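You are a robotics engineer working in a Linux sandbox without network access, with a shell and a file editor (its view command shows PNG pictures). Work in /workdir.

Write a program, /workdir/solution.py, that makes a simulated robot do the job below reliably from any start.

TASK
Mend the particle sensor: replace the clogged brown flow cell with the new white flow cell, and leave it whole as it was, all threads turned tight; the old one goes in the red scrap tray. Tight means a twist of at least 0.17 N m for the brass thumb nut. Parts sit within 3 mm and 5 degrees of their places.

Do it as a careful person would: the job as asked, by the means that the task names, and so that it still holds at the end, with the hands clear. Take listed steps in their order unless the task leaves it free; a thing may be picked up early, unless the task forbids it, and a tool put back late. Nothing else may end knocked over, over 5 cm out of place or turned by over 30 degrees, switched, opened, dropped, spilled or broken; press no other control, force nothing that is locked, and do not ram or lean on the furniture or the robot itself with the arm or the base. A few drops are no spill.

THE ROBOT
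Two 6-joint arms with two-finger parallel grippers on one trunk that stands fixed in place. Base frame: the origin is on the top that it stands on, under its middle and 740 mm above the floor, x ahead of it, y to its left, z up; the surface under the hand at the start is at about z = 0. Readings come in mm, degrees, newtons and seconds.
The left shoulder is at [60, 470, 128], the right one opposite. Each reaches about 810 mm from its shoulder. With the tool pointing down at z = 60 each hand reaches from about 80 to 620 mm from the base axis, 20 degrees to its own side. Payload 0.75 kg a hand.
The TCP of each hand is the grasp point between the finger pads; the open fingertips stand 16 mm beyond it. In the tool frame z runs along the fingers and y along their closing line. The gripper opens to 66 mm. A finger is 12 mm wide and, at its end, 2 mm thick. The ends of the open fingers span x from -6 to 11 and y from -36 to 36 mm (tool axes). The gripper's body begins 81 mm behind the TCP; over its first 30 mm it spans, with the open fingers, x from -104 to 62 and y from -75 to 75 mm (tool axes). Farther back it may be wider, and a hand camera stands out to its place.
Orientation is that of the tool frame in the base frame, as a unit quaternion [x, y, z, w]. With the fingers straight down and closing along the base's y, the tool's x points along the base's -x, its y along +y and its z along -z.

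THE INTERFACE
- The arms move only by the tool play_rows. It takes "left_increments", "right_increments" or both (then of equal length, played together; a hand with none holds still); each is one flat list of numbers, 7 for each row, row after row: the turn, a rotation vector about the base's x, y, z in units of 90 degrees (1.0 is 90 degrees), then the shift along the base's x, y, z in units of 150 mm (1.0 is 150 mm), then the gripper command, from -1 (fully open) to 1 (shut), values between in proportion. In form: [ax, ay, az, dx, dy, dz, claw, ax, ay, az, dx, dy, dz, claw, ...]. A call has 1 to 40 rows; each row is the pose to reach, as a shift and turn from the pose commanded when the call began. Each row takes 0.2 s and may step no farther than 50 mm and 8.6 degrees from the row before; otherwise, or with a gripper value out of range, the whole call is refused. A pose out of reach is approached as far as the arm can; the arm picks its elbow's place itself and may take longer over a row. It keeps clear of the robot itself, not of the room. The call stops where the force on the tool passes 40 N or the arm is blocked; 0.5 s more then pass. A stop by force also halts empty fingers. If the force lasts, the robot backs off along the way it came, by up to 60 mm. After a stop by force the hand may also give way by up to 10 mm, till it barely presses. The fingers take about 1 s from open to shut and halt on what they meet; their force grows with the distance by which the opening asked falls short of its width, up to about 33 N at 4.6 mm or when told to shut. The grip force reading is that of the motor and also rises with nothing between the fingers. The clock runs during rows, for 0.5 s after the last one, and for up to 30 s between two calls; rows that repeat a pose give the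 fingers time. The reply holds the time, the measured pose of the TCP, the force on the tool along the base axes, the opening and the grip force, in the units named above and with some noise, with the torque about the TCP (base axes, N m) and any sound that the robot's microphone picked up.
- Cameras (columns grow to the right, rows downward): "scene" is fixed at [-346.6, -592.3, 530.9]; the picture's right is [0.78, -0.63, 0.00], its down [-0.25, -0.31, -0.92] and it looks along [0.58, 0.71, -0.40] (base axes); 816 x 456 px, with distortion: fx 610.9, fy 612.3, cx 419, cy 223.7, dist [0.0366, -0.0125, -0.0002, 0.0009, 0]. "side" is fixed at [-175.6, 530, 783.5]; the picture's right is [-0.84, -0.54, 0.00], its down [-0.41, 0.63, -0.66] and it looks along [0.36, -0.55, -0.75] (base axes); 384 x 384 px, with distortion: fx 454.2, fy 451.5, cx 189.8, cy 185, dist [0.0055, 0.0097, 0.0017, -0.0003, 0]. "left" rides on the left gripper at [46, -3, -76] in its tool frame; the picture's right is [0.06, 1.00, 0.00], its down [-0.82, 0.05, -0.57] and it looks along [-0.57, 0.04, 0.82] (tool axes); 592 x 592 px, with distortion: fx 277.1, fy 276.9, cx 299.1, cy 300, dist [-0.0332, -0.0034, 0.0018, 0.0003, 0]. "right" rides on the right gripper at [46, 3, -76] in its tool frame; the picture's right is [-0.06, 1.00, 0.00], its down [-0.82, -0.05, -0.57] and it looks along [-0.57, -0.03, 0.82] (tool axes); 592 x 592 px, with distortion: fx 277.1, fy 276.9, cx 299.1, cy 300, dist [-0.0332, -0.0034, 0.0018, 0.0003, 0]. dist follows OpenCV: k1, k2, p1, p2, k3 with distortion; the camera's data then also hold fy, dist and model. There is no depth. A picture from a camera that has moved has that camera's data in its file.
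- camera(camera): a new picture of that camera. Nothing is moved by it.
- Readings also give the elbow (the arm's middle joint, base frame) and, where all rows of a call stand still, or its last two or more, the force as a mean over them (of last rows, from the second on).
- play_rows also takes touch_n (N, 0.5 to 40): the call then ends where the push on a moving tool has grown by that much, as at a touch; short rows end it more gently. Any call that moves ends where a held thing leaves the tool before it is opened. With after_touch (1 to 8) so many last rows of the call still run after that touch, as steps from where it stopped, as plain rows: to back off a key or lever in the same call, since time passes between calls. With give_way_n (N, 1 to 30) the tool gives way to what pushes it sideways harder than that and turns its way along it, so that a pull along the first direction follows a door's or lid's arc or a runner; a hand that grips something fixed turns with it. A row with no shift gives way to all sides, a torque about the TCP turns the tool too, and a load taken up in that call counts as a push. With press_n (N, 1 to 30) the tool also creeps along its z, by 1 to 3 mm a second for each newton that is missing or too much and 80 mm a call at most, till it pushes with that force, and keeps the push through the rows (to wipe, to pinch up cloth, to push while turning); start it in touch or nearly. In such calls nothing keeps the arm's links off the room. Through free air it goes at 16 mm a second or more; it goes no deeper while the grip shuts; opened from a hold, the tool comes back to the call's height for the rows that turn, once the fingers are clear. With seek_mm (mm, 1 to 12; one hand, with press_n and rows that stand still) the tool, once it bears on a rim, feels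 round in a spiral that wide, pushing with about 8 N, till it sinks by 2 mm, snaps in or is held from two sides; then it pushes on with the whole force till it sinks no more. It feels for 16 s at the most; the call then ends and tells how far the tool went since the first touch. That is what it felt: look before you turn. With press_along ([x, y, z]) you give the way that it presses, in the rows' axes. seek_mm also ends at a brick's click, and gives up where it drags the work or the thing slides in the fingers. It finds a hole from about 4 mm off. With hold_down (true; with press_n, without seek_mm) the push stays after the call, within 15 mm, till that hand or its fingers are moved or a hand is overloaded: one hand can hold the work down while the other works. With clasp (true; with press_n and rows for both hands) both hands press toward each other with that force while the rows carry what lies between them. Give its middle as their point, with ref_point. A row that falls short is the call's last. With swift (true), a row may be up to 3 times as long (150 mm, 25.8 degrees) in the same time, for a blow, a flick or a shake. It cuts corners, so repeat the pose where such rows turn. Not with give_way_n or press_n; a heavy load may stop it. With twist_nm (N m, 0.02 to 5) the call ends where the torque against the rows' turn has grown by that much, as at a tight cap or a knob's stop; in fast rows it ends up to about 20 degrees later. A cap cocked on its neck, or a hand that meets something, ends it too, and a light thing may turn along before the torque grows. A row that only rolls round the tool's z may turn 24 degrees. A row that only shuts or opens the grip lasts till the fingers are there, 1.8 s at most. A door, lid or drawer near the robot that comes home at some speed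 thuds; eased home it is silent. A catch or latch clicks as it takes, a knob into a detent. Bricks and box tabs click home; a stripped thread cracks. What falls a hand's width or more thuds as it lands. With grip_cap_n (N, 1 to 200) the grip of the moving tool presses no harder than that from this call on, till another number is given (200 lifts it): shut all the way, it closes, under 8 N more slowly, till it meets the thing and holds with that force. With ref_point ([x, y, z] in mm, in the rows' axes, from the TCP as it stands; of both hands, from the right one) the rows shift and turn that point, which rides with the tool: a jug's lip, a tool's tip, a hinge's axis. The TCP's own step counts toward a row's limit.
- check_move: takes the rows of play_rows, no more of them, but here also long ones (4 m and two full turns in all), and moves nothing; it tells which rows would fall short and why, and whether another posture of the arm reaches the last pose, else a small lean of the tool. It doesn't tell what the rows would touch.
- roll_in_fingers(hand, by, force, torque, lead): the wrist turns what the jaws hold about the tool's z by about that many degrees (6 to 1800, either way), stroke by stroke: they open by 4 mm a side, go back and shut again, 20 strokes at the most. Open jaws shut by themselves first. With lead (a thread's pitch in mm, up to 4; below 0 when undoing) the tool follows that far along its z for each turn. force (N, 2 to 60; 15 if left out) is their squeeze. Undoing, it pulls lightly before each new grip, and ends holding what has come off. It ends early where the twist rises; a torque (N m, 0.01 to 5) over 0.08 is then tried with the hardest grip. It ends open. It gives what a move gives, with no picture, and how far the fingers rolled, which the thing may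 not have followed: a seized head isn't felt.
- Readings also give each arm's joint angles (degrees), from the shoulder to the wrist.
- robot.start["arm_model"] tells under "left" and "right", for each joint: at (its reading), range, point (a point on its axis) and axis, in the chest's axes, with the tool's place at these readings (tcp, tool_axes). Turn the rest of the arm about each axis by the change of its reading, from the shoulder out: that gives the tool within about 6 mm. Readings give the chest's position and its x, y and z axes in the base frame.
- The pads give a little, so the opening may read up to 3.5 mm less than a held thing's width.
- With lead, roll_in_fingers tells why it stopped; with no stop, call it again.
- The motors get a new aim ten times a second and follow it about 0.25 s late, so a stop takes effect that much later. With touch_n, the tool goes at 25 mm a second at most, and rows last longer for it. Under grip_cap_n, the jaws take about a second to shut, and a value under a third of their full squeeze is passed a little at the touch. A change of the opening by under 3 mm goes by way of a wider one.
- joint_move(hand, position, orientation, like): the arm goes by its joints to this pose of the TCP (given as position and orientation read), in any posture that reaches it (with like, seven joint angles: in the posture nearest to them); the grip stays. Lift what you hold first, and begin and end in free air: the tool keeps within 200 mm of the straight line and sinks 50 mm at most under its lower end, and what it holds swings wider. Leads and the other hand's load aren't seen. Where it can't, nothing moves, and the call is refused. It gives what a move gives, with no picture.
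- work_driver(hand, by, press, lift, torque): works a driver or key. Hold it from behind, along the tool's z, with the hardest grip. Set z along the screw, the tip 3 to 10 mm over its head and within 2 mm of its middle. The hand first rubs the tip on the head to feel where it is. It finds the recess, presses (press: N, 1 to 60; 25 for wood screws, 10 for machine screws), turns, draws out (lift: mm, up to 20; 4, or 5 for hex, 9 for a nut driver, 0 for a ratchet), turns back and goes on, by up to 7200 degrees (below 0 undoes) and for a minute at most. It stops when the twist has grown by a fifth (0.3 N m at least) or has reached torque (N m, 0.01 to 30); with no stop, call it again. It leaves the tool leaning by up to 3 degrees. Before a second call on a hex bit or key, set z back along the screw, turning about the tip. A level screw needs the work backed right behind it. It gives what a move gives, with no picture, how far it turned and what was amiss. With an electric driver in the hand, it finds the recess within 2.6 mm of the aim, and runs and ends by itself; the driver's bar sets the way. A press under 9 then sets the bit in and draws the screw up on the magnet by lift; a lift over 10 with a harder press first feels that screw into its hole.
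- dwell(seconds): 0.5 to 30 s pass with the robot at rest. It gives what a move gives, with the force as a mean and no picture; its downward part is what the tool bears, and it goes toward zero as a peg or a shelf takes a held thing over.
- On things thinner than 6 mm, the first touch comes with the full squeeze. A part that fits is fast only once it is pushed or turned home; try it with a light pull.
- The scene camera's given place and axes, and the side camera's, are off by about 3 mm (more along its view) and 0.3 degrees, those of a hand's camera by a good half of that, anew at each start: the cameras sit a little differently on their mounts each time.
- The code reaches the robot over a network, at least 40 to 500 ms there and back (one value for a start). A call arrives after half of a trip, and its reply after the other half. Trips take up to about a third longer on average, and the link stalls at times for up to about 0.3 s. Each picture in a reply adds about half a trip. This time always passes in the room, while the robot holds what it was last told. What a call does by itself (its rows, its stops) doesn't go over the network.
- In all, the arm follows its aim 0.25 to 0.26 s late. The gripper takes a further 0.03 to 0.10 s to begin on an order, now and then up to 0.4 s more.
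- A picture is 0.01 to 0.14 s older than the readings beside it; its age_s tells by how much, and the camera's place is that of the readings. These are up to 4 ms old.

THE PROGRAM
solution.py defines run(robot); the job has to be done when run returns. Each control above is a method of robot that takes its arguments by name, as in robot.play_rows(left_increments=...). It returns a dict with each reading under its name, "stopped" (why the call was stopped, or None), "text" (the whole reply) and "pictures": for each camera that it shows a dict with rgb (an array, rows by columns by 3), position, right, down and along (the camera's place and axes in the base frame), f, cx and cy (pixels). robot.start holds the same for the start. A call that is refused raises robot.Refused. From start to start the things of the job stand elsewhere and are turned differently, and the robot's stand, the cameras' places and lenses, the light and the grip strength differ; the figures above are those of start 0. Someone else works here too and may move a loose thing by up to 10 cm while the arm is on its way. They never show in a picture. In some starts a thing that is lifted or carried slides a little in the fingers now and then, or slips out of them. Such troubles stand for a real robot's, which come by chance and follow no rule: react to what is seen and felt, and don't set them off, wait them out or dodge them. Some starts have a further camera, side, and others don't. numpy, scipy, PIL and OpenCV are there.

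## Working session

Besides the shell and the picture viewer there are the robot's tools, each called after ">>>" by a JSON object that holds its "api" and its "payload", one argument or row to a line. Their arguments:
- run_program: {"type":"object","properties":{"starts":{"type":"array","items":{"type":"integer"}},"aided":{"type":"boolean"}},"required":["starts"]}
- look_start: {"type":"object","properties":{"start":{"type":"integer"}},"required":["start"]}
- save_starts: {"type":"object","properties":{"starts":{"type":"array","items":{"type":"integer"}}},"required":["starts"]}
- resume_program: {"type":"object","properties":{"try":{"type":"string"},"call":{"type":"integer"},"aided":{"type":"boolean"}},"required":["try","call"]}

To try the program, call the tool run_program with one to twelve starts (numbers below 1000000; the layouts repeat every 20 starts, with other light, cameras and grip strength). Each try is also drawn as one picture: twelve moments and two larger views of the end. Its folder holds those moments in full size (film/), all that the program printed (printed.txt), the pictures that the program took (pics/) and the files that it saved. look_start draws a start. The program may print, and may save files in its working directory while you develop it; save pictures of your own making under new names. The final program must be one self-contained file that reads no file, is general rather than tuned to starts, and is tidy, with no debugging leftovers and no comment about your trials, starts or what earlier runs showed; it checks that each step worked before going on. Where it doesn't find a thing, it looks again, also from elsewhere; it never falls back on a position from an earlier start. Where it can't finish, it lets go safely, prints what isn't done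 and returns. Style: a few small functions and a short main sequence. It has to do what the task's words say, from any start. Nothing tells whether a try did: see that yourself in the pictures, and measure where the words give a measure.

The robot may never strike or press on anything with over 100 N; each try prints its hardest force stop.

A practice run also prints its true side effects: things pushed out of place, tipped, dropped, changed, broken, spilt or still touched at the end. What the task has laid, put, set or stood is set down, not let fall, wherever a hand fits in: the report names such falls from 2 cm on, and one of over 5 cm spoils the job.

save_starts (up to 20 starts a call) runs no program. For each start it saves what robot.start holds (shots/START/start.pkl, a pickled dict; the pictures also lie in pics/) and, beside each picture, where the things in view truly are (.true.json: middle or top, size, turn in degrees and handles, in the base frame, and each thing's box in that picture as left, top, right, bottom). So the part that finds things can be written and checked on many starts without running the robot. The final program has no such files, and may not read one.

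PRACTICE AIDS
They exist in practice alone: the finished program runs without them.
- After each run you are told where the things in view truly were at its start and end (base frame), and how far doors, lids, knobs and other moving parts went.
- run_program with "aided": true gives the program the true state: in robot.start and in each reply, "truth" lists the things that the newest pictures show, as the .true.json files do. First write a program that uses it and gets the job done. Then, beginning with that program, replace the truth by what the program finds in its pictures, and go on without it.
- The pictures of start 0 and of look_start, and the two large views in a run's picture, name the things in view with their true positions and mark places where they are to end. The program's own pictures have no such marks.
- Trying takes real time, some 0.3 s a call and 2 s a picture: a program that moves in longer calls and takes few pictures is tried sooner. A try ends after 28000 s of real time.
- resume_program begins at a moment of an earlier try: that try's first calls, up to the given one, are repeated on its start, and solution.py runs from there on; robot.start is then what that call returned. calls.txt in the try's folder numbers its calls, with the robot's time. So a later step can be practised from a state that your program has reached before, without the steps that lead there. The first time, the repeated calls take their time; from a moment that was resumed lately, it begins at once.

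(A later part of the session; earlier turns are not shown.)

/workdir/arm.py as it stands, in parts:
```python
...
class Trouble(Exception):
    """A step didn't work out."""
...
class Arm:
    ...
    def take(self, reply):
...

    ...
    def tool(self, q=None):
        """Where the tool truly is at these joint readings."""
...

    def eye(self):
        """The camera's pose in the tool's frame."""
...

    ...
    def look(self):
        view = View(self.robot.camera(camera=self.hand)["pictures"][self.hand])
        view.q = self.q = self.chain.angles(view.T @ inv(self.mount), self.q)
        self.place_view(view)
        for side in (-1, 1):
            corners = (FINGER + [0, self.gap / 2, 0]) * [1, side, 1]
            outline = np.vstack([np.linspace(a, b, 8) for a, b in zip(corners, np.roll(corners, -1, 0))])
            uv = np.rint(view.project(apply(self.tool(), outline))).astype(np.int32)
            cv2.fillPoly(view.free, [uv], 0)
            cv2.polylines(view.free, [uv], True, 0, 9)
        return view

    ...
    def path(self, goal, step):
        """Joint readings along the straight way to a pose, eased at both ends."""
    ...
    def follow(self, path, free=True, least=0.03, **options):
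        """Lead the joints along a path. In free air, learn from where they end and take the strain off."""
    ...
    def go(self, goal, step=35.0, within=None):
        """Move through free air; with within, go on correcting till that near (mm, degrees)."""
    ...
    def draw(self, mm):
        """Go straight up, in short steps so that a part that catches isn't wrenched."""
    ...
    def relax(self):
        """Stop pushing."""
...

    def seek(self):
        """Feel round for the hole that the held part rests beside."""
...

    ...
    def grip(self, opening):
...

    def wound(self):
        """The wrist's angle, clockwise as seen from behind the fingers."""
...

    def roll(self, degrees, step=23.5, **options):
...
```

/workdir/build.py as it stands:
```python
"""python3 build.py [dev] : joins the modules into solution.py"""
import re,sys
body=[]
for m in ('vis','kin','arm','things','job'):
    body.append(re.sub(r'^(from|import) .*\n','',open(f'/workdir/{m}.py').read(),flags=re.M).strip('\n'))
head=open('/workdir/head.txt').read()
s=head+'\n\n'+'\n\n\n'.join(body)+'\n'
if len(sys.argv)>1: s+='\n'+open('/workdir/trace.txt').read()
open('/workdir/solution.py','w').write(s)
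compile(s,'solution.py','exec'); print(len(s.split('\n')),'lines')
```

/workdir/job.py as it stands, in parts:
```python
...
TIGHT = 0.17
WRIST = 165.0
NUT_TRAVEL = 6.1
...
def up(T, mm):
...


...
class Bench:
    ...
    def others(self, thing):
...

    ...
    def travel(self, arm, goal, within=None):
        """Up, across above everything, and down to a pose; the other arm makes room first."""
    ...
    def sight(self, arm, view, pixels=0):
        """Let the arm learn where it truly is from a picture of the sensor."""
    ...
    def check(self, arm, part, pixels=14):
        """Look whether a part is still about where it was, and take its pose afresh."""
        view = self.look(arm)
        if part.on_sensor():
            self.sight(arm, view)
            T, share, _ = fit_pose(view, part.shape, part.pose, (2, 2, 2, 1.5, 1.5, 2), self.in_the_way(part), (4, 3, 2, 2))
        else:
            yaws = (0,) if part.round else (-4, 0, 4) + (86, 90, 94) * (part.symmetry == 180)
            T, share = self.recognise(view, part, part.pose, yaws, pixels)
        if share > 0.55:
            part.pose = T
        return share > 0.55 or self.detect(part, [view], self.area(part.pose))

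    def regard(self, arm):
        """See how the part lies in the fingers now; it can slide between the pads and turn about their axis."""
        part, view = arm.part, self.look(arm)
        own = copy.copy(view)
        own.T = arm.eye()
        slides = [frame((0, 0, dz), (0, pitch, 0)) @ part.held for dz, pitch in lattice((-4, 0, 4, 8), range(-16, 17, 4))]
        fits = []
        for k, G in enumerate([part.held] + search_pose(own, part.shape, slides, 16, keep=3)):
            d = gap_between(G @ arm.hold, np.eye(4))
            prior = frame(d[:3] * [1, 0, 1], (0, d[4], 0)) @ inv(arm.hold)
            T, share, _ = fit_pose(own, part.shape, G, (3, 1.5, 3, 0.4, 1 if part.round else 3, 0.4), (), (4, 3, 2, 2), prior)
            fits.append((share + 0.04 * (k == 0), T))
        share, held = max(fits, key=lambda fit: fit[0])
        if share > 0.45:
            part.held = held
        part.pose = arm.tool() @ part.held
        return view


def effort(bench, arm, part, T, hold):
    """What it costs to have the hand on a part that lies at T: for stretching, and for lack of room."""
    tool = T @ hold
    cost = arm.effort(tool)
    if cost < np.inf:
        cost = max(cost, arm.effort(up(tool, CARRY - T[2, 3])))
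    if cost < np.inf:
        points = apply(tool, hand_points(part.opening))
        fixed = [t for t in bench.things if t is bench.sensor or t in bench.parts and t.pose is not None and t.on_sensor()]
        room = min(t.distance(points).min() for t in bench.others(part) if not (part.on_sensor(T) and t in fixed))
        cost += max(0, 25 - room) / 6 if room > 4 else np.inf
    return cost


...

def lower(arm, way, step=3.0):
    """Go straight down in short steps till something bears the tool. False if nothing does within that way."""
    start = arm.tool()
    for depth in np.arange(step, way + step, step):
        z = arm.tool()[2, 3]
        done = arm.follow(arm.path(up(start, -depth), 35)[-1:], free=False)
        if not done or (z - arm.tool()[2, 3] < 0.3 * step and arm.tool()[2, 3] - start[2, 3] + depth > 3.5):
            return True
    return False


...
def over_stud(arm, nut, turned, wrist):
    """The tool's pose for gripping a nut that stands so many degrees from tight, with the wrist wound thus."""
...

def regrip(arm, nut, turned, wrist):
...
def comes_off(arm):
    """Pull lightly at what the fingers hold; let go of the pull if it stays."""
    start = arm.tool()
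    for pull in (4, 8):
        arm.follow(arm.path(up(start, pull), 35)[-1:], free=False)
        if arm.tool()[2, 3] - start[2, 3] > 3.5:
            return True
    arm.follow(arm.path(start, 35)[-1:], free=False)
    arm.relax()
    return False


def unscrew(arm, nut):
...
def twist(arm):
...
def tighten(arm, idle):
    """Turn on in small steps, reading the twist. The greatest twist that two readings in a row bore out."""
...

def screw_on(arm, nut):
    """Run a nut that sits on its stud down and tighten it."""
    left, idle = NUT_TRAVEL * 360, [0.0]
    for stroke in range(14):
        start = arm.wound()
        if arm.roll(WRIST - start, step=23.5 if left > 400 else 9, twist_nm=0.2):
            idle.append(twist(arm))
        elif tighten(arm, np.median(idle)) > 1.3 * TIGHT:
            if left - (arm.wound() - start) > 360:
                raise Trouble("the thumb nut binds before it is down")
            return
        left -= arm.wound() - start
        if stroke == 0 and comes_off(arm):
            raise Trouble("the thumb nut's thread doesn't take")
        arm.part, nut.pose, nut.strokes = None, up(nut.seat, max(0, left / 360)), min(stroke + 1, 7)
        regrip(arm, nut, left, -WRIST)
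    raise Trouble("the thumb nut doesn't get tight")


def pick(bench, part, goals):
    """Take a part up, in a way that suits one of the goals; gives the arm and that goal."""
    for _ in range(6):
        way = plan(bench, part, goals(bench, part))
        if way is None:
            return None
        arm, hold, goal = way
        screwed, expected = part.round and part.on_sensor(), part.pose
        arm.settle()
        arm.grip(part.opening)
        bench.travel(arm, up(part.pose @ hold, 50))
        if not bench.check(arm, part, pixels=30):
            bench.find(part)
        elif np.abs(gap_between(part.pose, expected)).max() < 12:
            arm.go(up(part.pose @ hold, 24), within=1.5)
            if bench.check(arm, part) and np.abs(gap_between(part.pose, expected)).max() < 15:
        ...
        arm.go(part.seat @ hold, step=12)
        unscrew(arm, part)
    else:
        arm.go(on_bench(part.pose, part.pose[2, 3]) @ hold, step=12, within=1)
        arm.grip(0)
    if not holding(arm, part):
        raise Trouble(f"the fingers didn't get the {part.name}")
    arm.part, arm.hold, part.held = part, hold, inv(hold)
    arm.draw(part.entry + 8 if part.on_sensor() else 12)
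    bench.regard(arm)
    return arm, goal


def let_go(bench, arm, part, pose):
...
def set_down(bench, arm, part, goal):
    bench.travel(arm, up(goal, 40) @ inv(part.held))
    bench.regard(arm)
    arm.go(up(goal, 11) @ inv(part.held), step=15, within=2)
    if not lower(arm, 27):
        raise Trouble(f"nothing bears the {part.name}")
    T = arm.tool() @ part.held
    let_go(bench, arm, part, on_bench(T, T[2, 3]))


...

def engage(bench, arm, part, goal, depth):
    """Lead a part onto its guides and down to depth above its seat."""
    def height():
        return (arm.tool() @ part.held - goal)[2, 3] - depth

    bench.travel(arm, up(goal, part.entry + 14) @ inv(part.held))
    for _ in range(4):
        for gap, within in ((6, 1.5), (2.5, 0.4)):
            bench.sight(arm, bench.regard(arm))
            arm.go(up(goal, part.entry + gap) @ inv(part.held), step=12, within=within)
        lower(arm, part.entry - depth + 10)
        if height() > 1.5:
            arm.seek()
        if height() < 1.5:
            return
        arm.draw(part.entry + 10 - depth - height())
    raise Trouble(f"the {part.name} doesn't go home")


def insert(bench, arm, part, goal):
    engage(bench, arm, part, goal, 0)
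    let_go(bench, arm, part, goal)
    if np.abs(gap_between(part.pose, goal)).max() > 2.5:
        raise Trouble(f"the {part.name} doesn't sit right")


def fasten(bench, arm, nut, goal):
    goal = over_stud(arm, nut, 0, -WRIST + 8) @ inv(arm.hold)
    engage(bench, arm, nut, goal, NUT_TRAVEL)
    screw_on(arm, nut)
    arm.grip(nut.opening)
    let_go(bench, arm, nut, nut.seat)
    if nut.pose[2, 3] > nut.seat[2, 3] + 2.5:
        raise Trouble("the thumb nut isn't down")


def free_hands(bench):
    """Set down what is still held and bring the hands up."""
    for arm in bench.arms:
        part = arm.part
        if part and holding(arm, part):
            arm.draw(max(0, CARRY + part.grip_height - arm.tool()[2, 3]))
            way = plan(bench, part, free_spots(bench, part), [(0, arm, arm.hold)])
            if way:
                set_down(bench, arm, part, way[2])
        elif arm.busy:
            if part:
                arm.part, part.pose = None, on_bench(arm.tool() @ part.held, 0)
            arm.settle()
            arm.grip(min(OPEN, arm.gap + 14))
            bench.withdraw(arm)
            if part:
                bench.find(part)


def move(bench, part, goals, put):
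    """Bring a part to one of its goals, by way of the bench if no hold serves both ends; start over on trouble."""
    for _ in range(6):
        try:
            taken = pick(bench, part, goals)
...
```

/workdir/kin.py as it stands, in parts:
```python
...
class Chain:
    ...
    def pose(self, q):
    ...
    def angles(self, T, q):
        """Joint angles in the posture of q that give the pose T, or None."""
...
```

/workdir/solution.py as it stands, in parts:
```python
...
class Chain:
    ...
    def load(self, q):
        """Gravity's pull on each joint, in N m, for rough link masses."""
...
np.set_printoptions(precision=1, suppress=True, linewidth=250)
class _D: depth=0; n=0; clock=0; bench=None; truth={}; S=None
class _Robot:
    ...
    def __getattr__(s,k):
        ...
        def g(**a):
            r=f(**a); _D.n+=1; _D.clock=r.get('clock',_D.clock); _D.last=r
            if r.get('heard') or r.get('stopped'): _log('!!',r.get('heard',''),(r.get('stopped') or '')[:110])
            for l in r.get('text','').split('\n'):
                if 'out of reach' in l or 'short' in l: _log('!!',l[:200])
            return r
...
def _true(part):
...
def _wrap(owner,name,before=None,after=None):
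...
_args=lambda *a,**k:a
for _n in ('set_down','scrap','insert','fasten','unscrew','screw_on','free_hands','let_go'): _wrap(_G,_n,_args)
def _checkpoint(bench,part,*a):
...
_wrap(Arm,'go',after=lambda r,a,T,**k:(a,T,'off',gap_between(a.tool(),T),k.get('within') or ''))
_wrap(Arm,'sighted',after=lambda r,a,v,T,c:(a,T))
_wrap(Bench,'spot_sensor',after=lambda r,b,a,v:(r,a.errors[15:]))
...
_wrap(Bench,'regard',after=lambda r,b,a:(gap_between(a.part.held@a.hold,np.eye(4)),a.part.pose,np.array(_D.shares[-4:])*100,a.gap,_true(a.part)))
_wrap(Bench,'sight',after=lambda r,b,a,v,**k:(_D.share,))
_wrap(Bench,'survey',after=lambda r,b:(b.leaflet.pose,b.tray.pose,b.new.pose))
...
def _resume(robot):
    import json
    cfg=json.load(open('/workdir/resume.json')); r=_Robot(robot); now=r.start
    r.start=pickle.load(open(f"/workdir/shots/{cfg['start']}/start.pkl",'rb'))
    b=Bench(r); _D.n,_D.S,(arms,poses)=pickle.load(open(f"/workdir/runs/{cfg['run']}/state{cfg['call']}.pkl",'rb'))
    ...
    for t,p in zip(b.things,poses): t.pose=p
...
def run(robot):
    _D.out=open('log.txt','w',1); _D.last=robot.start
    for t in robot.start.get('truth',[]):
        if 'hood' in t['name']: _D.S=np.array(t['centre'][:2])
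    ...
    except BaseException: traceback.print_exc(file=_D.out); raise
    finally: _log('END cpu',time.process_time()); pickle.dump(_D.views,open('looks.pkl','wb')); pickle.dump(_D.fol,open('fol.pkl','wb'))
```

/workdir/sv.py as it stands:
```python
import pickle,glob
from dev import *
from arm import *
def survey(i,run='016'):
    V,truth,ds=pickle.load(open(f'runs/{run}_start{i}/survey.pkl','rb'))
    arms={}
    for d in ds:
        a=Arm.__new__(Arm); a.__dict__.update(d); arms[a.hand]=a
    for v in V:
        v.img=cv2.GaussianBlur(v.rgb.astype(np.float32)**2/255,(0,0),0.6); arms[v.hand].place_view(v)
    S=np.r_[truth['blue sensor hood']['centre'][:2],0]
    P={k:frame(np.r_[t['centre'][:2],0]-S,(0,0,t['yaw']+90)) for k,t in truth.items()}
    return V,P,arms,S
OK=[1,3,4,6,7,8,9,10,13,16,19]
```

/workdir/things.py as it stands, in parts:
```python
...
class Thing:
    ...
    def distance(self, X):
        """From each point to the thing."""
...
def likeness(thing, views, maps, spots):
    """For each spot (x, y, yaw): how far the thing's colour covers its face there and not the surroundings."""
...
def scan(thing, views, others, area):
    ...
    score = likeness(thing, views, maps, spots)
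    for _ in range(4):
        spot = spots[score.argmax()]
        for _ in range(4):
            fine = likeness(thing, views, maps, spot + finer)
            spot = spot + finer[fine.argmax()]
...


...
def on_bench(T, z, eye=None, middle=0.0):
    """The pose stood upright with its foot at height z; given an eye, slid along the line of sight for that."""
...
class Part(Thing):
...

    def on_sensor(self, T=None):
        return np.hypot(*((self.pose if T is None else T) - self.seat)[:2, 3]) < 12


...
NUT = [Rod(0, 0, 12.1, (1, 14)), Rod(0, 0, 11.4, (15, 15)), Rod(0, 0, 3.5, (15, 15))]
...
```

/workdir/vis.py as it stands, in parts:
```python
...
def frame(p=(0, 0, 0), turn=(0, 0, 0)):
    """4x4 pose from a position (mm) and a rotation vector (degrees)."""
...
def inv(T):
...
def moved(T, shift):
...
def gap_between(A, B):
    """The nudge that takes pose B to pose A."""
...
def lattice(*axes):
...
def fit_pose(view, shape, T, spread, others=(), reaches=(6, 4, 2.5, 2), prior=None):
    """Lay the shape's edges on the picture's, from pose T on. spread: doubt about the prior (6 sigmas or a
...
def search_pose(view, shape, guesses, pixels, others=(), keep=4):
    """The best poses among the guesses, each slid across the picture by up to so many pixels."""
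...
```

View /workdir/v/m.png

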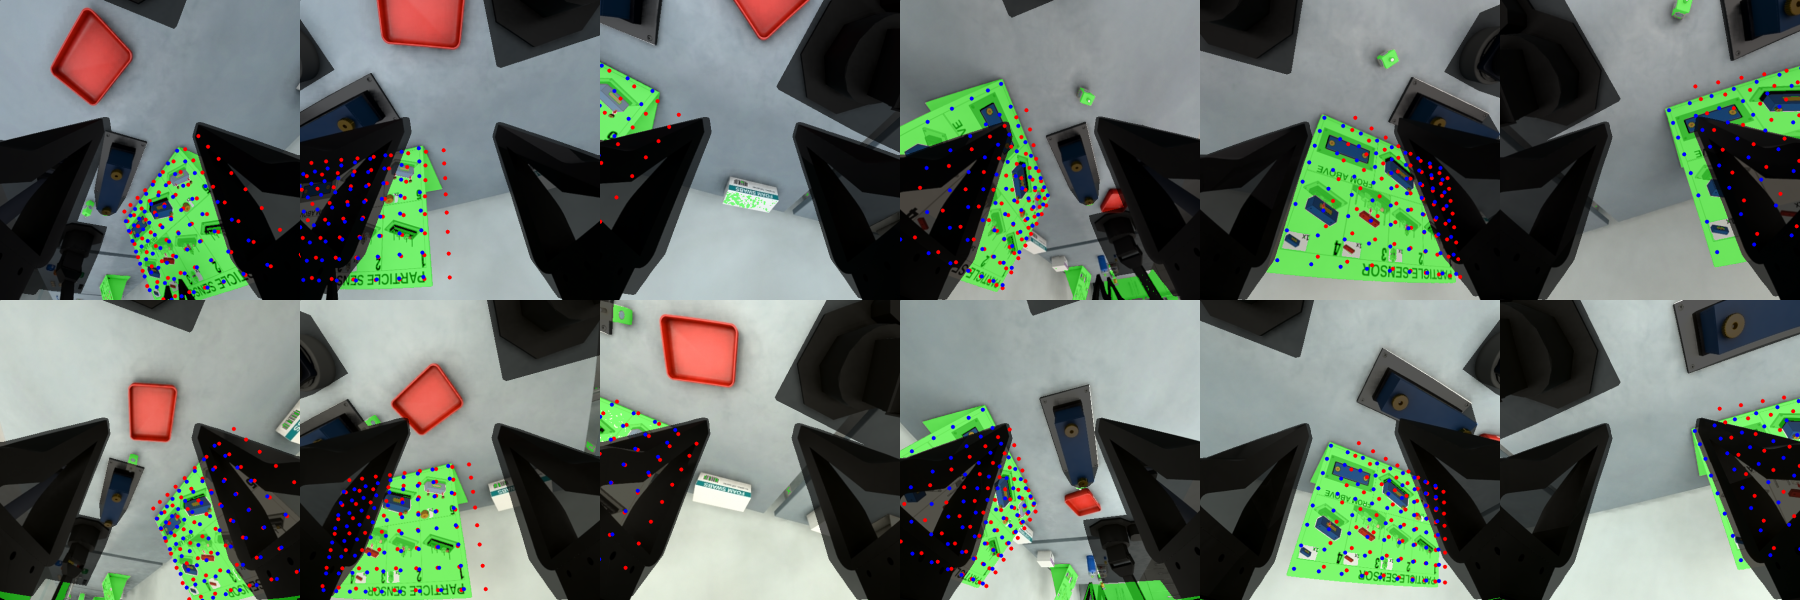

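```bash
cd /workdir && python3 - <<'E'
s=open('things.py').read()
s=s.replace('''        for _ in range(4):
            fine = likeness(thing, views, maps, spot + finer)
            spot = spot + finer[fine.argmax()]
''','''        for scale in (3, 2, 1, 1) if half.min() > 100 else (1, 0.5):
            near = spot + scale * finer
            fine = likeness(thing, views, maps, near)
            spot = near[fine.argmax()]
''')
s=s.replace('''    def on_sensor(self, T=None):
        return np.hypot(*((self.pose if T is None else T) - self.seat)[:2, 3]) < 12
''','''    def seated(self):
        return np.hypot(*(self.pose - self.seat)[:2, 3]) < 8


def on_sensor(T):
    return T is not None and (np.abs(T[:2, 3]) < (30, 95)).all()
''')
open('things.py','w').write(s)

s=open('arm.py').read()
s=s.replace('''        view.q = self.q = self.chain.angles(view.T @ inv(self.mount), self.q)
''','''        view.q = self.q
''')
open('arm.py','w').write(s)

s=open('job.py').read()
s=s.replace('''        view = self.look(arm)
        if part.on_sensor():
            self.sight(arm, view)
            T, share, _''','''        view = self.look(arm)
        if on_sensor(part.pose):
            self.sight(arm, view)
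        if part.seated():
            T, share, _''')
s=s.replace('''    def regard(self, arm):''','''    def pinpoint(self, arm, nut):
        """Measure exactly where a nut stands on the hood, between the fingers."""
        view = self.look(arm)
        self.sight(arm, view)
        view.free[:] = 1
        T = on_bench(search_pose(view, NUT, [nut.pose], 16)[0], nut.seat[2, 3], view.T[:3, 3], 15)
        nut.pose, share, _ = fit_pose(view, NUT, T, (3, 3, 0.02, 0.02, 0.02, 1), (), (4, 3, 2, 2))
        if share < 0.5:
            raise Trouble("the thumb nut doesn't stand on the hood")

    def regard(self, arm):''')
s=s.replace('''        own.T = arm.eye()
        slides = [frame((0, 0, dz), (0, pitch, 0)) @ part.held for dz, pitch in lattice((-4, 0, 4, 8), range(-16, 17, 4))]
''','''        own.T, own.free = arm.eye(), np.ones_like(view.free)
        pitches = [0] if part.round else range(-16, 17, 4)
        slides = [frame((0, 0, dz), (0, pitch, 0)) @ part.held for dz, pitch in lattice((-4, 0, 4, 8), pitches)]
''')
s=s.replace("(3, 1.5, 3, 0.4, 1 if part.round else 3, 0.4)","(3, 1.5, 3, 0.4, 0.1 if part.round else 3, 0.4)")
s=s.replace('''        fixed = [t for t in bench.things if t is bench.sensor or t in bench.parts and t.pose is not None and t.on_sensor()]
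        room = min(t.distance(points).min() for t in bench.others(part) if not (part.on_sensor(T) and t in fixed))
''','''        room = min(t.distance(points).min() for t in bench.others(part) if not (on_sensor(T) and on_sensor(t.pose)))
''')
s=s.replace('''def lower(arm, way, step=3.0):
    """Go straight down in short steps till something bears the tool. False if nothing does within that way."""
    start = arm.tool()
    for depth in np.arange(step, way + step, step):
        z = arm.tool()[2, 3]
        done = arm.follow(arm.path(up(start, -depth), 35)[-1:], free=False)
        if not done or (z - arm.tool()[2, 3] < 0.3 * step and arm.tool()[2, 3] - start[2, 3] + depth > 3.5):
            return True
    return False
''','''def lower(arm, start, way, step=3.0):
    """From a pose, go straight down in short steps till something bears the tool. False if nothing does."""
    for depth in np.arange(step, way + step, step):
        before = arm.tool()[2, 3]
        done = arm.follow(arm.path(up(start, -depth), 35)[-1:], free=False)
        z, push = arm.tool()[2, 3], arm.reply[arm.hand + "_ft_force"][2]
        if not done or before - z < 0.4 * step and (z - start[2, 3] + depth > 3.5 or push > 15):
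            return True
    return False
''')
s=s.replace("screwed, expected = part.round and part.on_sensor(), part.pose","screwed, expected = part.round and part.seated(), part.pose")
s=s.replace('''    arm.draw(part.entry + 8 if part.on_sensor() else 12)
''','''    arm.draw(part.entry + 8 if part.seated() else 12)
''')
s=s.replace("    if not lower(arm, 27):","    if not lower(arm, arm.tool(), 27):")
a=s.index('def engage('); b=s.index('def free_hands(')
s=s[:a]+'''def insert(bench, arm, part, goal):
    """Lead a part onto its guides and down to its seat."""
    def height():
        return (arm.tool() @ part.held - goal)[2, 3]

    bench.travel(arm, up(goal, part.entry + 14) @ inv(part.held))
    for _ in range(4):
        for gap, within in ((7, 2), (3.5, 0.7)):
            bench.sight(arm, bench.regard(arm))
            over = up(goal, part.entry + gap) @ inv(part.held)
            arm.go(over, step=12, within=within)
        lower(arm, over, part.entry + 12)
        if height() > part.entry / 3:
            arm.seek()
        if height() < part.entry / 3:
            let_go(bench, arm, part, goal)
            if np.abs(gap_between(part.pose, goal)).max() > 3:
                raise Trouble(f"the {part.name} doesn't sit right")
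            return
        arm.draw(part.entry + 10 - height())
    raise Trouble(f"the {part.name} doesn't go home")


def square_up(bench, arm, nut, goal):
    """Stand a held nut on the hood beside its stud and grip it afresh, so that it sits square and at a known depth."""
    over = moved(goal, (0, -goal[1, 3] / 2, 9)) @ inv(nut.held)
    bench.travel(arm, over)
    if not lower(arm, over, 21):
        raise Trouble("the hood doesn't bear the thumb nut")
    arm.relax()
    arm.part, nut.pose = None, on_bench(arm.tool() @ nut.held, goal[2, 3])
    arm.grip(nut.width + 10)
    bench.pinpoint(arm, nut)
    arm.go(nut.pose @ arm.hold, within=1)
    arm.grip(0)
    bench.pinpoint(arm, nut)
    arm.part, nut.held = nut, inv(arm.tool()) @ nut.pose
    arm.go(up(arm.tool(), 15), step=12)


def start_thread(bench, arm, nut, goal):
    """Put a held nut on its stud and give it a first stroke. The degrees turned, or 0 if the thread didn't take."""
    arm.go(up(goal, 14) @ inv(nut.held), step=12)
    bench.sight(arm, bench.look(arm))
    over = up(goal, 10.5) @ inv(nut.held)
    arm.go(over, step=12, within=0.7)
    lower(arm, over, 12, step=2)
    if (arm.tool() @ nut.held - goal)[2, 3] > NUT_TRAVEL + 0.4:
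        arm.seek()
        arm.follow(arm.path(up(goal, NUT_TRAVEL - 3) @ inv(nut.held), 35)[-1:], free=False)
    start = arm.wound()
    arm.roll(WRIST - start, twist_nm=0.2)
    return 0 if comes_off(arm) else arm.wound() - start


def fasten(bench, arm, nut, goal):
    goal = over_stud(arm, nut, 0, -WRIST + 8) @ inv(arm.hold)
    for _ in range(6):
        square_up(bench, arm, nut, goal)
        turned = start_thread(bench, arm, nut, goal)
        if turned:
            break
        arm.draw(12)
        bench.regard(arm)
    else:
        raise Trouble("the thumb nut's thread doesn't take")
    screw_on(arm, nut, NUT_TRAVEL * 360 - turned)
    let_go(bench, arm, nut, nut.seat)
    if nut.pose[2, 3] > nut.seat[2, 3] + 3.5:
        raise Trouble("the thumb nut isn't down")


'''+s[b:]
a=s.index('def screw_on('); b=s.index('def pick(')
s=s[:a]+'''def screw_on(arm, nut, left):
    """Run a nut down its stud, about so many degrees, and tighten it."""
    arm.part, idle = None, [0.0]
    for _ in range(12):
        nut.pose, nut.strokes = up(nut.seat, max(0, left / 360)), 1
        regrip(arm, nut, left, -WRIST)
        if arm.roll(2 * WRIST, step=23.5 if left > 400 else 9, twist_nm=0.2):
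            idle.append(twist(arm))
        elif tighten(arm, np.median(idle)) > 1.3 * TIGHT:
            if left - (arm.wound() + WRIST) > 360:
                raise Trouble("the thumb nut binds before it is down")
            return
        left -= arm.wound() + WRIST
    raise Trouble("the thumb nut doesn't get tight")


'''+s[b:]
s=s.replace('''    arm.relax()
    arm.part, part.pose = None, pose
    arm.grip(part.opening)
''','''    if not part.round or not on_sensor(pose):
        arm.relax()
    arm.part, part.pose = None, pose
    arm.grip(part.opening)
''')
open('job.py','w').write(s)
E
grep -n "on_sensor()" job.py; sed -n '/^def free_hands/,/^def run/p' job.py
```

```text
def free_hands(bench):
    """Set down what is still held and bring the hands up."""
    for arm in bench.arms:
        part = arm.part
        if part and holding(arm, part):
            arm.draw(max(0, CARRY + part.grip_height - arm.tool()[2, 3]))
            way = plan(bench, part, free_spots(bench, part), [(0, arm, arm.hold)])
            if way:
                set_down(bench, arm, part, way[2])
        elif arm.busy:
            if part:
                arm.part, part.pose = None, on_bench(arm.tool() @ part.held, 0)
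            arm.settle()
            arm.grip(min(OPEN, arm.gap + 14))
            bench.withdraw(arm)
            if part:
                bench.find(part)


def move(bench, part, goals, put):
    """Bring a part to one of its goals, by way of the bench if no hold serves both ends; start over on trouble."""
    for _ in range(6):
        try:
            taken = pick(bench, part, goals)
            if taken:
                return put(bench, taken[0], part, taken[1])
            taken = pick(bench, part, free_spots)
            if taken is None:
                raise Trouble(f"no hand gets at the {part.name}")
            set_down(bench, taken[0], part, taken[1])
        except Trouble as trouble:
            print(f"{trouble}; trying again")
            free_hands(bench)
    raise Trouble(f"the {part.name} couldn't be moved")


def run(robot):
```

```bash
cd /workdir && python3 - <<'E'
s=open('trace.txt').read()
s=s.replace('''    r.start=pickle.load(open(f"/workdir/shots/{cfg['start']}/start.pkl",'rb'))''','''    r.start=pickle.load(open(f"/workdir/runs/{cfg['run']}/start.pkl",'rb'))''')
s=s.replace('''    _D.out=open('log.txt','w',1); _D.last=robot.start
''','''    _D.out=open('log.txt','w',1); _D.last=robot.start; pickle.dump(robot.start,open('start.pkl','wb'))
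''')
s=s.replace('''_D.last=r
            if r.get''','''_D.last=r
            if _D.clock>1500: raise SystemError('dev clock cap')
            if 'truth' in r and k=='camera': _D.tr.append((_D.n,r['truth']))
            if r.get''').replace("class _D: depth=0;","class _D: tr=[]; depth=0;")
s=s.replace("pickle.dump(_D.fol,open('fol.pkl','wb'))","pickle.dump(_D.fol,open('fol.pkl','wb')); pickle.dump((_D.S,_D.tr),open('truth.pkl','wb'))")
s=s.replace("'free_hands','let_go')","'free_hands','let_go','square_up')")
s=s.replace("_wrap(Bench,'sight',after=lambda r,b,a,v,**k:(_D.share,))","_wrap(Bench,'pinpoint',after=lambda r,b,a,p:(p.pose,_D.share,a.gap,_true(p)))\n_wrap(_G,'start_thread',after=lambda r,*a:(r,))")
s=s.replace("_wrap(Arm,'sighted',after=lambda r,a,v,T,c:(a,T))","_wrap(Arm,'sighted',after=lambda r,a,v,T,c:(a,T,_D.share))")
open('trace.txt','w').write(s)
E
cp shots/8/start.pkl runs/019_start8/start.pkl; python3 build.py dev; python3 -m pyflakes solution.py 2>/dev/null | head; python3 t9.py | head -8
```

```text
1383 lines
1 [([0], [31, 7]), ([0], [1, -4]), [6, 4, -2], [2, 3, 1], [-0, 0, -0, -179]]
     [ 195. -100.] thum r90/0(59,-225,-0) thum l-45/0(134,135,-0) hood r90/0(284,-360,-0) keep r-90/0(299,-150,-0) brow l-90/20 whit r-90/20 keep r-90/0 hood r90/0 thum r90/0 thum l-45/0 [ 4.4  8.5 12.4]
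3 [([0], [-16, -4]), ([0], [4, -7]), [3, 6, -1], [-2, 0, 3], [-0, 0, -0, 179]]
     [ 295. -100.] thum r45/0(211,-283,90) thum r90/0(166,62,0) hood r90/0(302,-358,0) keep r90/0(136,-268,0) brow l-90/20 whit r-90/20 keep r90/0 hood r90/0 thum r45/0 thum r90/0 [ 4.4  8.7 12.4]
4 [([0], [-1, 32]), ([0], [-2, -16]), [-1, 4, 0], [5, -4, 0], [-1, -0, 0, -179]]
     [145. -50.] thum r90/0(159,-242,-90) thum l-90/0(144,133,90) hood l-90/0(-6,193,-0) keep r90/0(234,-257,-0) brow l-90/0 whit r90/0 keep r90/0 hood l-90/0 thum r90/0 thum l-90/0 [4.2 7.3 8.8]
6 [([0], [-7, -9]), ([0], [-8, -27]), [-4, 1, 2], [1, -2, 176], [0, -1, -2, -1]]
     [145.   0.] thum r90/0(162,-287,-0) thum l-90/0(166,223,-0) hood l-90/0(242,403,-0) keep r90/0(-3,-270,45) brow l-90/0 whit r-90/0 keep r90/0 hood l-90/0 thum r90/0 thum l-90/0 [5.6 9.1 6.3]
```

>>> {"api": "run_program", "payload": {
  "starts": [1,2,5,6,7,9,10,11,13,14,16,19],
  "aided": true
}}

```text
start 1: the program ran to its end; ended at 70 s after 28 calls; force stops 0; side effects: none; picture: runs/021_start1/film.png
truly, at the start (base frame, mm): white flow cell middle [152.0, -310.0, 31.0], turned -152.0 degrees; blue sensor hood middle [195.0, -100.0, 59.0], turned -90.0 degrees; brass thumb nut middle [195.0, -26.0, 95.0], turned -90.0 degrees; brass thumb nut middle [195.0, -174.0, 95.0], turned -90.0 degrees; scrap top [246.0, 187.0, 4.0], turned -86.0 degrees; sensor leaflet middle [450.0, -147.0, 133.0], turned -83.0 degrees; sealed swab carton middle [555.0, 350.0, 28.0], turned -85.0 degrees; red scrap tray middle [246.0, 187.0, 14.0], turned -86.0 degrees; sealed gasket carton middle [545.0, 790.0, 30.0], turned -96.0 degrees
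truly, at the end (base frame, mm): white flow cell middle [152.0, -310.0, 31.0], turned -152.0 degrees; blue sensor hood middle [195.0, -100.0, 59.0], turned -90.0 degrees; brass thumb nut middle [195.0, -26.0, 95.0], turned -90.0 degrees; brass thumb nut middle [195.0, -174.0, 95.0], turned -90.0 degrees; scrap top [246.0, 187.0, 4.0], turned -86.0 degrees; red scrap tray middle [246.0, 187.0, 14.0], turned -86.0 degrees; sensor leaflet middle [450.0, -147.0, 133.0], turned -83.0 degrees; sealed swab carton middle [555.0, 350.0, 28.0], turned -85.0 degrees
Stopped: the left camera doesn't make out the sensor. Not done: take off the thumb nut, take off the thumb nut, take off the hood, take off the keeper bar, scrap the brown flow cell, put in the white flow cell, put in the keeper bar, put in the hood, tighten the thumb nut, tighten the thumb nut

start 2: the program crashed; ended at 1501 s after 728 calls; force stops 0; side effects: ps nut0 is still touched; picture: runs/021_start2/film.png
truly, at the start (base frame, mm): white flow cell middle [237.0, -207.0, 31.0], turned 85.0 degrees; blue sensor hood middle [245.0, -50.0, 59.0], turned -90.0 degrees; brass thumb nut middle [245.0, 24.0, 95.0], turned -90.0 degrees; brass thumb nut middle [245.0, -124.0, 95.0], turned -90.0 degrees; scrap top [126.0, 197.0, 4.0], turned -65.0 degrees; sensor leaflet middle [490.0, -4.0, 133.0], turned -92.0 degrees; red scrap tray middle [126.0, 197.0, 14.0], turned -65.0 degrees
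truly, at the end (base frame, mm): white flow cell middle [245.0, -50.0, 49.0], turned 90.0 degrees; blue sensor hood middle [245.0, -50.0, 59.0], turned -90.0 degrees; brass thumb nut middle [245.0, 24.0, 96.0], turned -130.0 degrees; brass thumb nut middle [245.0, -124.0, 95.0], turned 28.0 degrees; clogged brown flow cell middle [125.0, 200.0, 35.0], turned -95.0 degrees; scrap top [126.0, 197.0, 4.0], turned -65.0 degrees; red scrap tray middle [126.0, 197.0, 14.0], turned -65.0 degrees; sensor leaflet middle [490.0, -4.0, 133.0], turned -92.0 degrees
the brown flow cell isn't to be seen; trying again
the brown flow cell isn't to be seen; trying again
the brown flow cell isn't to be seen; trying again
the brown flow cell isn't to be seen; trying again
the brown flow cell isn't to be seen; trying again
Traceback (most recent call last):
  File "solution.py", line 1380, in run
    try: _run(_Robot(robot)) if robot.start.get('clock',0)<1 else _resume(robot)
         ~~~~^^^^^^^^^^^^^^^
  File "solution.py", line 1272, in run
    move(bench, *steps[0][1:])
    ~~~~^^^^^^^^^^^^^^^^^^^^^^
  File "solution.py", line 1317, in g
    try: r=f(*a,**k)
           ~^^^^^^^^
  File "solution.py", line 1252, in move
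    return put(bench, taken[0], part, taken[1])
  File "solution.py", line 1317, in g
    try: r=f(*a,**k)
           ~^^^^^^^^
  File "solution.py", line 1221, in fasten
    screw_on(arm, nut, NUT_TRAVEL * 360 - turned)
    ~~~~~~~~^^^^^^^^^^^^^^^^^^^^^^^^^^^^^^^^^^^^^
  File "solution.py", line 1317, in g
    try: r=f(*a,**k)
           ~^^^^^^^^
  File "solution.py", line 1075, in screw_on
    regrip(arm, nut, left, -WRIST)
    ~~~~~~^^^^^^^^^^^^^^^^^^^^^^^^
  File "solution.py", line 1317, in g
    try: r=f(*a,**k)
           ~^^^^^^^^
  File "solution.py", line 1031, in regrip
    arm.grip(0)
    ~~~~~~~~^^^
  File "solution.py", line 554, in grip
    self.play([self.aim] * 2)
    ~~~~~~~~~^^^^^^^^^^^^^^^^
  File "solution.py", line 466, in play
    self.take(self.robot.play_rows(**{self.hand + "_increments": [float(r) for r in rows]}, **options))
              ~~~~~~~~~~~~~~~~~~~~^^^^^^^^^^^^^^^^^^^^^^^^^^^^^^^^^^^^^^^^^^^^^^^^^^^^^^^^^^^^^^^^^^^^
  File "solution.py", line 1291, in g
    if _D.clock>1500: raise SystemError('dev clock cap')
                      ^^^^^^^^^^^^^^^^^^^^^^^^^^^^^^^^^^
SystemError: dev clock cap

start 5: the program ran to its end; ended at 1040 s after 549 calls; force stops 0; side effects: none; picture: runs/021_start5/film.png
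truly, at the start (base frame, mm): white flow cell middle [224.0, -309.0, 31.0], turned 141.0 degrees; blue sensor hood middle [245.0, -100.0, 59.0], turned -90.0 degrees; brass thumb nut middle [245.0, -26.0, 95.0], turned -90.0 degrees; brass thumb nut middle [245.0, -174.0, 95.0], turned -90.0 degrees; scrap top [131.0, 192.0, 4.0], turned -52.0 degrees; red scrap tray middle [131.0, 192.0, 14.0], turned -52.0 degrees; sensor leaflet middle [558.0, -178.0, 133.0], turned -87.0 degrees
truly, at the end (base frame, mm): white flow cell middle [245.0, -100.0, 49.0], turned -90.0 degrees; blue sensor hood middle [245.0, -100.0, 59.0], turned -90.0 degrees; brass thumb nut middle [245.0, -26.0, 95.0], turned -159.0 degrees; brass thumb nut middle [245.0, -174.0, 95.0], turned 25.0 degrees; clogged brown flow cell middle [124.0, 185.0, 35.0], turned -85.0 degrees; scrap top [131.0, 192.0, 4.0], turned -52.0 degrees; red scrap tray middle [131.0, 192.0, 14.0], turned -52.0 degrees; sensor leaflet middle [558.0, -178.0, 133.0], turned -87.0 degrees
the thumb nut doesn't stand on the hood; trying again
The sensor is mended.

start 6: the program ran to its end; ended at 981 s after 519 calls; force stops 1, the hardest at 42 N; side effects: none; picture: runs/021_start6/film.png
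truly, at the start (base frame, mm): white flow cell middle [82.0, -194.0, 31.0], turned -38.0 degrees; blue sensor hood middle [145.0, 0.0, 59.0], turned -90.0 degrees; brass thumb nut middle [145.0, 74.0, 95.0], turned -90.0 degrees; brass thumb nut middle [145.0, -74.0, 95.0], turned -90.0 degrees; scrap top [46.0, 259.0, 4.0], turned -116.0 degrees; sensor leaflet middle [354.0, -87.0, 133.0], turned -97.0 degrees; red scrap tray middle [46.0, 259.0, 14.0], turned -116.0 degrees; sealed swab carton middle [505.0, 450.0, 28.0], turned -85.0 degrees
truly, at the end (base frame, mm): white flow cell middle [145.0, 0.0, 49.0], turned 90.0 degrees; blue sensor hood middle [145.0, 0.0, 59.0], turned -90.0 degrees; brass thumb nut middle [145.0, 74.0, 95.0], turned 65.0 degrees; brass thumb nut middle [145.0, -74.0, 95.0], turned 16.0 degrees; clogged brown flow cell middle [40.0, 252.0, 35.0], turned -85.0 degrees; scrap top [46.0, 258.0, 4.0], turned -116.0 degrees; red scrap tray middle [46.0, 258.0, 14.0], turned -116.0 degrees; sensor leaflet middle [354.0, -87.0, 133.0], turned -97.0 degrees; sealed swab carton middle [505.0, 450.0, 28.0], turned -85.0 degrees
The sensor is mended.

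start 7: the program ran to its end; ended at 1054 s after 503 calls; force stops 0; side effects: none; picture: runs/021_start7/film.png
truly, at the start (base frame, mm): white flow cell middle [174.0, -282.0, 31.0], turned 31.0 degrees; blue sensor hood middle [245.0, 50.0, 59.0], turned -90.0 degrees; brass thumb nut middle [245.0, 124.0, 95.0], turned -90.0 degrees; brass thumb nut middle [245.0, -24.0, 95.0], turned -90.0 degrees; scrap top [253.0, 314.0, 4.0], turned -113.0 degrees; sensor leaflet middle [507.0, 63.0, 133.0], turned -80.0 degrees; red scrap tray middle [253.0, 314.0, 14.0], turned -113.0 degrees
truly, at the end (base frame, mm): white flow cell middle [245.0, 50.0, 49.0], turned -90.0 degrees; blue sensor hood middle [245.0, 49.0, 59.0], turned -90.0 degrees; brass thumb nut middle [245.0, 124.0, 95.0], turned 23.0 degrees; brass thumb nut middle [245.0, -24.0, 95.0], turned 121.0 degrees; clogged brown flow cell middle [248.0, 314.0, 35.0], turned -25.0 degrees; scrap top [253.0, 314.0, 4.0], turned -113.0 degrees; red scrap tray middle [253.0, 314.0, 14.0], turned -113.0 degrees
The sensor is mended.

start 9: the program ran to its end; ended at 1324 s after 695 calls; force stops 0; side effects: none; picture: runs/021_start9/film.png
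truly, at the start (base frame, mm): white flow cell middle [160.0, -88.0, 31.0], turned 14.0 degrees; blue sensor hood middle [145.0, 50.0, 59.0], turned -90.0 degrees; brass thumb nut middle [145.0, 124.0, 95.0], turned -90.0 degrees; brass thumb nut middle [145.0, -24.0, 95.0], turned -90.0 degrees; scrap top [283.0, 350.0, 4.0], turned -128.0 degrees; red scrap tray middle [283.0, 350.0, 14.0], turned -128.0 degrees; sealed swab carton middle [505.0, 500.0, 28.0], turned -85.0 degrees
truly, at the end (base frame, mm): white flow cell middle [145.0, 50.0, 49.0], turned 90.0 degrees; blue sensor hood middle [145.0, 51.0, 59.0], turned -90.0 degrees; brass thumb nut middle [145.0, 124.0, 95.0], turned -72.0 degrees; brass thumb nut middle [145.0, -24.0, 95.0], turned 17.0 degrees; clogged brown flow cell middle [276.0, 346.0, 35.0], turned -35.0 degrees; scrap top [283.0, 350.0, 4.0], turned -128.0 degrees; red scrap tray middle [283.0, 350.0, 14.0], turned -128.0 degrees; sensor leaflet middle [337.0, -59.0, 133.0], turned -91.0 degrees; sealed swab carton middle [505.0, 500.0, 28.0], turned -85.0 degrees
the brown flow cell isn't to be seen; trying again
the brown flow cell isn't to be seen; trying again
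the brown flow cell isn't to be seen; trying again
the brown flow cell isn't to be seen; trying again
The sensor is mended.

start 10: the program ran to its end; ended at 1063 s after 512 calls; force stops 0; side effects: none; picture: runs/021_start10/film.png
truly, at the start (base frame, mm): white flow cell middle [158.0, 48.0, 31.0], turned -179.0 degrees; blue sensor hood middle [145.0, -100.0, 59.0], turned -90.0 degrees; brass thumb nut middle [145.0, -26.0, 95.0], turned -90.0 degrees; brass thumb nut middle [145.0, -174.0, 95.0], turned -90.0 degrees; scrap top [163.0, 195.0, 4.0], turned -74.0 degrees; sensor leaflet middle [436.0, -34.0, 133.0], turned -92.0 degrees; red scrap tray middle [163.0, 195.0, 14.0], turned -74.0 degrees; sealed swab carton middle [505.0, 350.0, 28.0], turned -85.0 degrees
truly, at the end (base frame, mm): white flow cell middle [145.0, -100.0, 49.0], turned -90.0 degrees; red keeper bar middle [145.0, -100.0, 73.0], turned -90.0 degrees; blue sensor hood middle [144.0, -99.0, 59.0], turned -90.0 degrees; brass thumb nut middle [145.0, -26.0, 95.0], turned 19.0 degrees; brass thumb nut middle [145.0, -174.0, 95.0], turned 15.0 degrees; clogged brown flow cell middle [159.0, 187.0, 35.0], turned -75.0 degrees; scrap top [163.0, 195.0, 4.0], turned -74.0 degrees; red scrap tray middle [163.0, 195.0, 14.0], turned -74.0 degrees; sealed swab carton middle [505.0, 350.0, 28.0], turned -85.0 degrees; sensor leaflet middle [436.0, -34.0, 133.0], turned -92.0 degrees
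The sensor is mended.

start 11: the program ran to its end; ended at 66 s after 28 calls; force stops 0; side effects: none; picture: runs/021_start11/film.png
truly, at the start (base frame, mm): white flow cell middle [150.0, -211.0, 31.0], turned -123.0 degrees; blue sensor hood middle [145.0, -50.0, 59.0], turned -90.0 degrees; brass thumb nut middle [145.0, 24.0, 95.0], turned -90.0 degrees; brass thumb nut middle [145.0, -124.0, 95.0], turned -90.0 degrees; scrap top [139.0, 170.0, 4.0], turned -98.0 degrees; sensor leaflet middle [389.0, -147.0, 133.0], turned -98.0 degrees; red scrap tray middle [139.0, 170.0, 14.0], turned -98.0 degrees
truly, at the end (base frame, mm): white flow cell middle [150.0, -211.0, 31.0], turned -123.0 degrees; blue sensor hood middle [145.0, -50.0, 59.0], turned -90.0 degrees; brass thumb nut middle [145.0, 24.0, 95.0], turned -90.0 degrees; brass thumb nut middle [145.0, -124.0, 95.0], turned -90.0 degrees; scrap top [139.0, 170.0, 4.0], turned -98.0 degrees; red scrap tray middle [139.0, 170.0, 14.0], turned -98.0 degrees; sensor leaflet middle [389.0, -147.0, 133.0], turned -98.0 degrees; sealed swab carton middle [505.0, 400.0, 28.0], turned -85.0 degrees
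Stopped: the left camera doesn't make out the sensor. Not done: take off the thumb nut, take off the thumb nut, take off the hood, take off the keeper bar, scrap the brown flow cell, put in the white flow cell, put in the keeper bar, put in the hood, tighten the thumb nut, tighten the thumb nut

start 13: the program ran to its end; ended at 64 s after 28 calls; force stops 0; side effects: none; picture: runs/021_start13/film.png
truly, at the start (base frame, mm): white flow cell middle [101.0, -162.0, 31.0], turned 120.0 degrees; blue sensor hood middle [145.0, 50.0, 59.0], turned -90.0 degrees; brass thumb nut middle [145.0, 124.0, 95.0], turned -90.0 degrees; brass thumb nut middle [145.0, -24.0, 95.0], turned -90.0 degrees; scrap top [281.0, 371.0, 4.0], turned -115.0 degrees; sensor leaflet middle [429.0, 35.0, 133.0], turned -87.0 degrees; red scrap tray middle [281.0, 371.0, 14.0], turned -115.0 degrees; sealed swab carton middle [505.0, 500.0, 28.0], turned -85.0 degrees
truly, at the end (base frame, mm): white flow cell middle [101.0, -162.0, 31.0], turned 120.0 degrees; blue sensor hood middle [145.0, 50.0, 59.0], turned -90.0 degrees; brass thumb nut middle [145.0, 124.0, 95.0], turned -90.0 degrees; brass thumb nut middle [145.0, -24.0, 95.0], turned -90.0 degrees; scrap top [281.0, 371.0, 4.0], turned -115.0 degrees; red scrap tray middle [281.0, 371.0, 14.0], turned -115.0 degrees; sensor leaflet middle [429.0, 35.0, 133.0], turned -87.0 degrees; sealed swab carton middle [505.0, 500.0, 28.0], turned -85.0 degrees
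Stopped: the left camera doesn't make out the sensor. Not done: take off the thumb nut, take off the thumb nut, take off the hood, take off the keeper bar, scrap the brown flow cell, put in the white flow cell, put in the keeper bar, put in the hood, tighten the thumb nut, tighten the thumb nut

start 14: the program ran to its end; ended at 1276 s after 536 calls; force stops 0; side effects: none; picture: runs/021_start14/film.png
truly, at the start (base frame, mm): white flow cell middle [222.0, -277.0, 31.0], turned -114.0 degrees; blue sensor hood middle [295.0, 0.0, 59.0], turned -90.0 degrees; brass thumb nut middle [295.0, 74.0, 95.0], turned -90.0 degrees; brass thumb nut middle [295.0, -74.0, 95.0], turned -90.0 degrees; scrap top [210.0, 293.0, 4.0], turned -71.0 degrees; sensor leaflet middle [501.0, 10.0, 133.0], turned -88.0 degrees; red scrap tray middle [210.0, 293.0, 14.0], turned -71.0 degrees
truly, at the end (base frame, mm): white flow cell middle [295.0, 0.0, 49.0], turned -90.0 degrees; blue sensor hood middle [296.0, 0.0, 59.0], turned -90.0 degrees; brass thumb nut middle [295.0, 74.0, 95.0], turned 26.0 degrees; brass thumb nut middle [295.0, -74.0, 95.0], turned 31.0 degrees; clogged brown flow cell middle [204.0, 293.0, 35.0], turned -40.0 degrees; scrap top [210.0, 293.0, 4.0], turned -71.0 degrees; red scrap tray middle [210.0, 293.0, 14.0], turned -71.0 degrees
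the hood slipped from the fingers; trying again
The sensor is mended.

start 16: the program ran to its end; ended at 59 s after 28 calls; force stops 0; side effects: none; picture: runs/021_start16/film.png
truly, at the start (base frame, mm): white flow cell middle [100.0, -244.0, 31.0], turned 147.0 degrees; blue sensor hood middle [145.0, -50.0, 59.0], turned -90.0 degrees; brass thumb nut middle [145.0, 24.0, 95.0], turned -90.0 degrees; brass thumb nut middle [145.0, -124.0, 95.0], turned -90.0 degrees; scrap top [135.0, 277.0, 4.0], turned -125.0 degrees; sensor leaflet middle [427.0, -113.0, 133.0], turned -75.0 degrees; red scrap tray middle [135.0, 277.0, 14.0], turned -125.0 degrees
truly, at the end (base frame, mm): white flow cell middle [100.0, -244.0, 31.0], turned 147.0 degrees; blue sensor hood middle [145.0, -50.0, 59.0], turned -90.0 degrees; brass thumb nut middle [145.0, 24.0, 95.0], turned -90.0 degrees; brass thumb nut middle [145.0, -124.0, 95.0], turned -90.0 degrees; scrap top [135.0, 277.0, 4.0], turned -125.0 degrees; red scrap tray middle [135.0, 277.0, 14.0], turned -125.0 degrees; sensor leaflet middle [427.0, -113.0, 133.0], turned -75.0 degrees; sealed swab carton middle [505.0, 400.0, 28.0], turned -85.0 degrees
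Stopped: the left camera doesn't make out the sensor. Not done: take off the thumb nut, take off the thumb nut, take off the hood, take off the keeper bar, scrap the brown flow cell, put in the white flow cell, put in the keeper bar, put in the hood, tighten the thumb nut, tighten the thumb nut

start 19: the program ran to its end; ended at 764 s after 342 calls; force stops 0; side effects: none; picture: runs/021_start19/film.png
truly, at the start (base frame, mm): white flow cell middle [297.0, -97.0, 31.0], turned -100.0 degrees; blue sensor hood middle [195.0, -100.0, 59.0], turned -90.0 degrees; brass thumb nut middle [195.0, -26.0, 95.0], turned -90.0 degrees; brass thumb nut middle [195.0, -174.0, 95.0], turned -90.0 degrees; scrap top [252.0, 243.0, 4.0], turned -55.0 degrees; sensor leaflet middle [522.0, -175.0, 133.0], turned -93.0 degrees; sealed swab carton middle [555.0, 350.0, 28.0], turned -85.0 degrees; red scrap tray middle [252.0, 243.0, 14.0], turned -55.0 degrees; sealed gasket carton middle [545.0, 790.0, 30.0], turned -96.0 degrees
truly, at the end (base frame, mm): white flow cell middle [195.0, -100.0, 49.0], turned -90.0 degrees; red keeper bar middle [347.0, -197.0, 14.0], turned -122.0 degrees; blue sensor hood middle [66.0, -199.0, 29.0], turned -90.0 degrees; brass thumb nut middle [204.0, 84.0, 8.0], turned -45.0 degrees; brass thumb nut middle [205.0, -287.0, 8.0], turned -167.0 degrees; clogged brown flow cell middle [258.0, 229.0, 35.0], turned -55.0 degrees; scrap top [252.0, 242.0, 4.0], turned -55.0 degrees; red scrap tray middle [252.0, 242.0, 14.0], turned -55.0 degrees; sensor leaflet middle [522.0, -175.0, 133.0], turned -93.0 degrees; sealed swab carton middle [555.0, 350.0, 28.0], turned -85.0 degrees
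the keeper bar slipped from the fingers; trying again
no hand gets at the keeper bar; trying again
no hand gets at the keeper bar; trying again
no hand gets at the keeper bar; trying again
no hand gets at the keeper bar; trying again
no hand gets at the keeper bar; trying again
Stopped: the keeper bar couldn't be moved. Not done: put in the keeper bar, put in the hood, tighten the thumb nut, tighten the thumb nut
```

```bash
cd /workdir; for s in 1 11 13 16; do echo == $s; grep -E "sight|spot" runs/021_start$s/log.txt | cut -c1-120; done; python3 mont.py $(ls runs/021_start{1,11,13,16}/pics/0{04,06,09,21}_left.png 2>/dev/null) -c 8 -s 0.4
```

```text
== 1
  14    31 sighted: L [216.1 -73.8 -4.1 -4.8 -0.8 4.8] 0.59
  14    31 spot_sensor: True [211.7 -53.7 -0. -0. -0. 5.1]
== 11
  14    29 sighted: L [127.9 -81.4 -23.1 3. 4.3 2.5] 0.72
  14    29 spot_sensor: True [138. -87.6 -0. 0. 0. 1.8]
== 13
  14    27 spot_sensor: False [0. 0. 0. 0. 0. 0.]
  14    27 spot_sensor: False [0. 0. 0. 0. 0. 0.]
  14    27 sighted: L [143.6 69.8 -22.5 -5.1 0.4 0. ] 0.79
  14    27 spot_sensor: True [149.2 102.4 -0. -0. 0. 0.4]
== 16
  14    26 sighted: L [127.8 -86.1 -21. 2.8 -0.8 -1.2] 0.70
  14    26 spot_sensor: True [122.5 -102.9 0.  0. -0. -1. ]
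```

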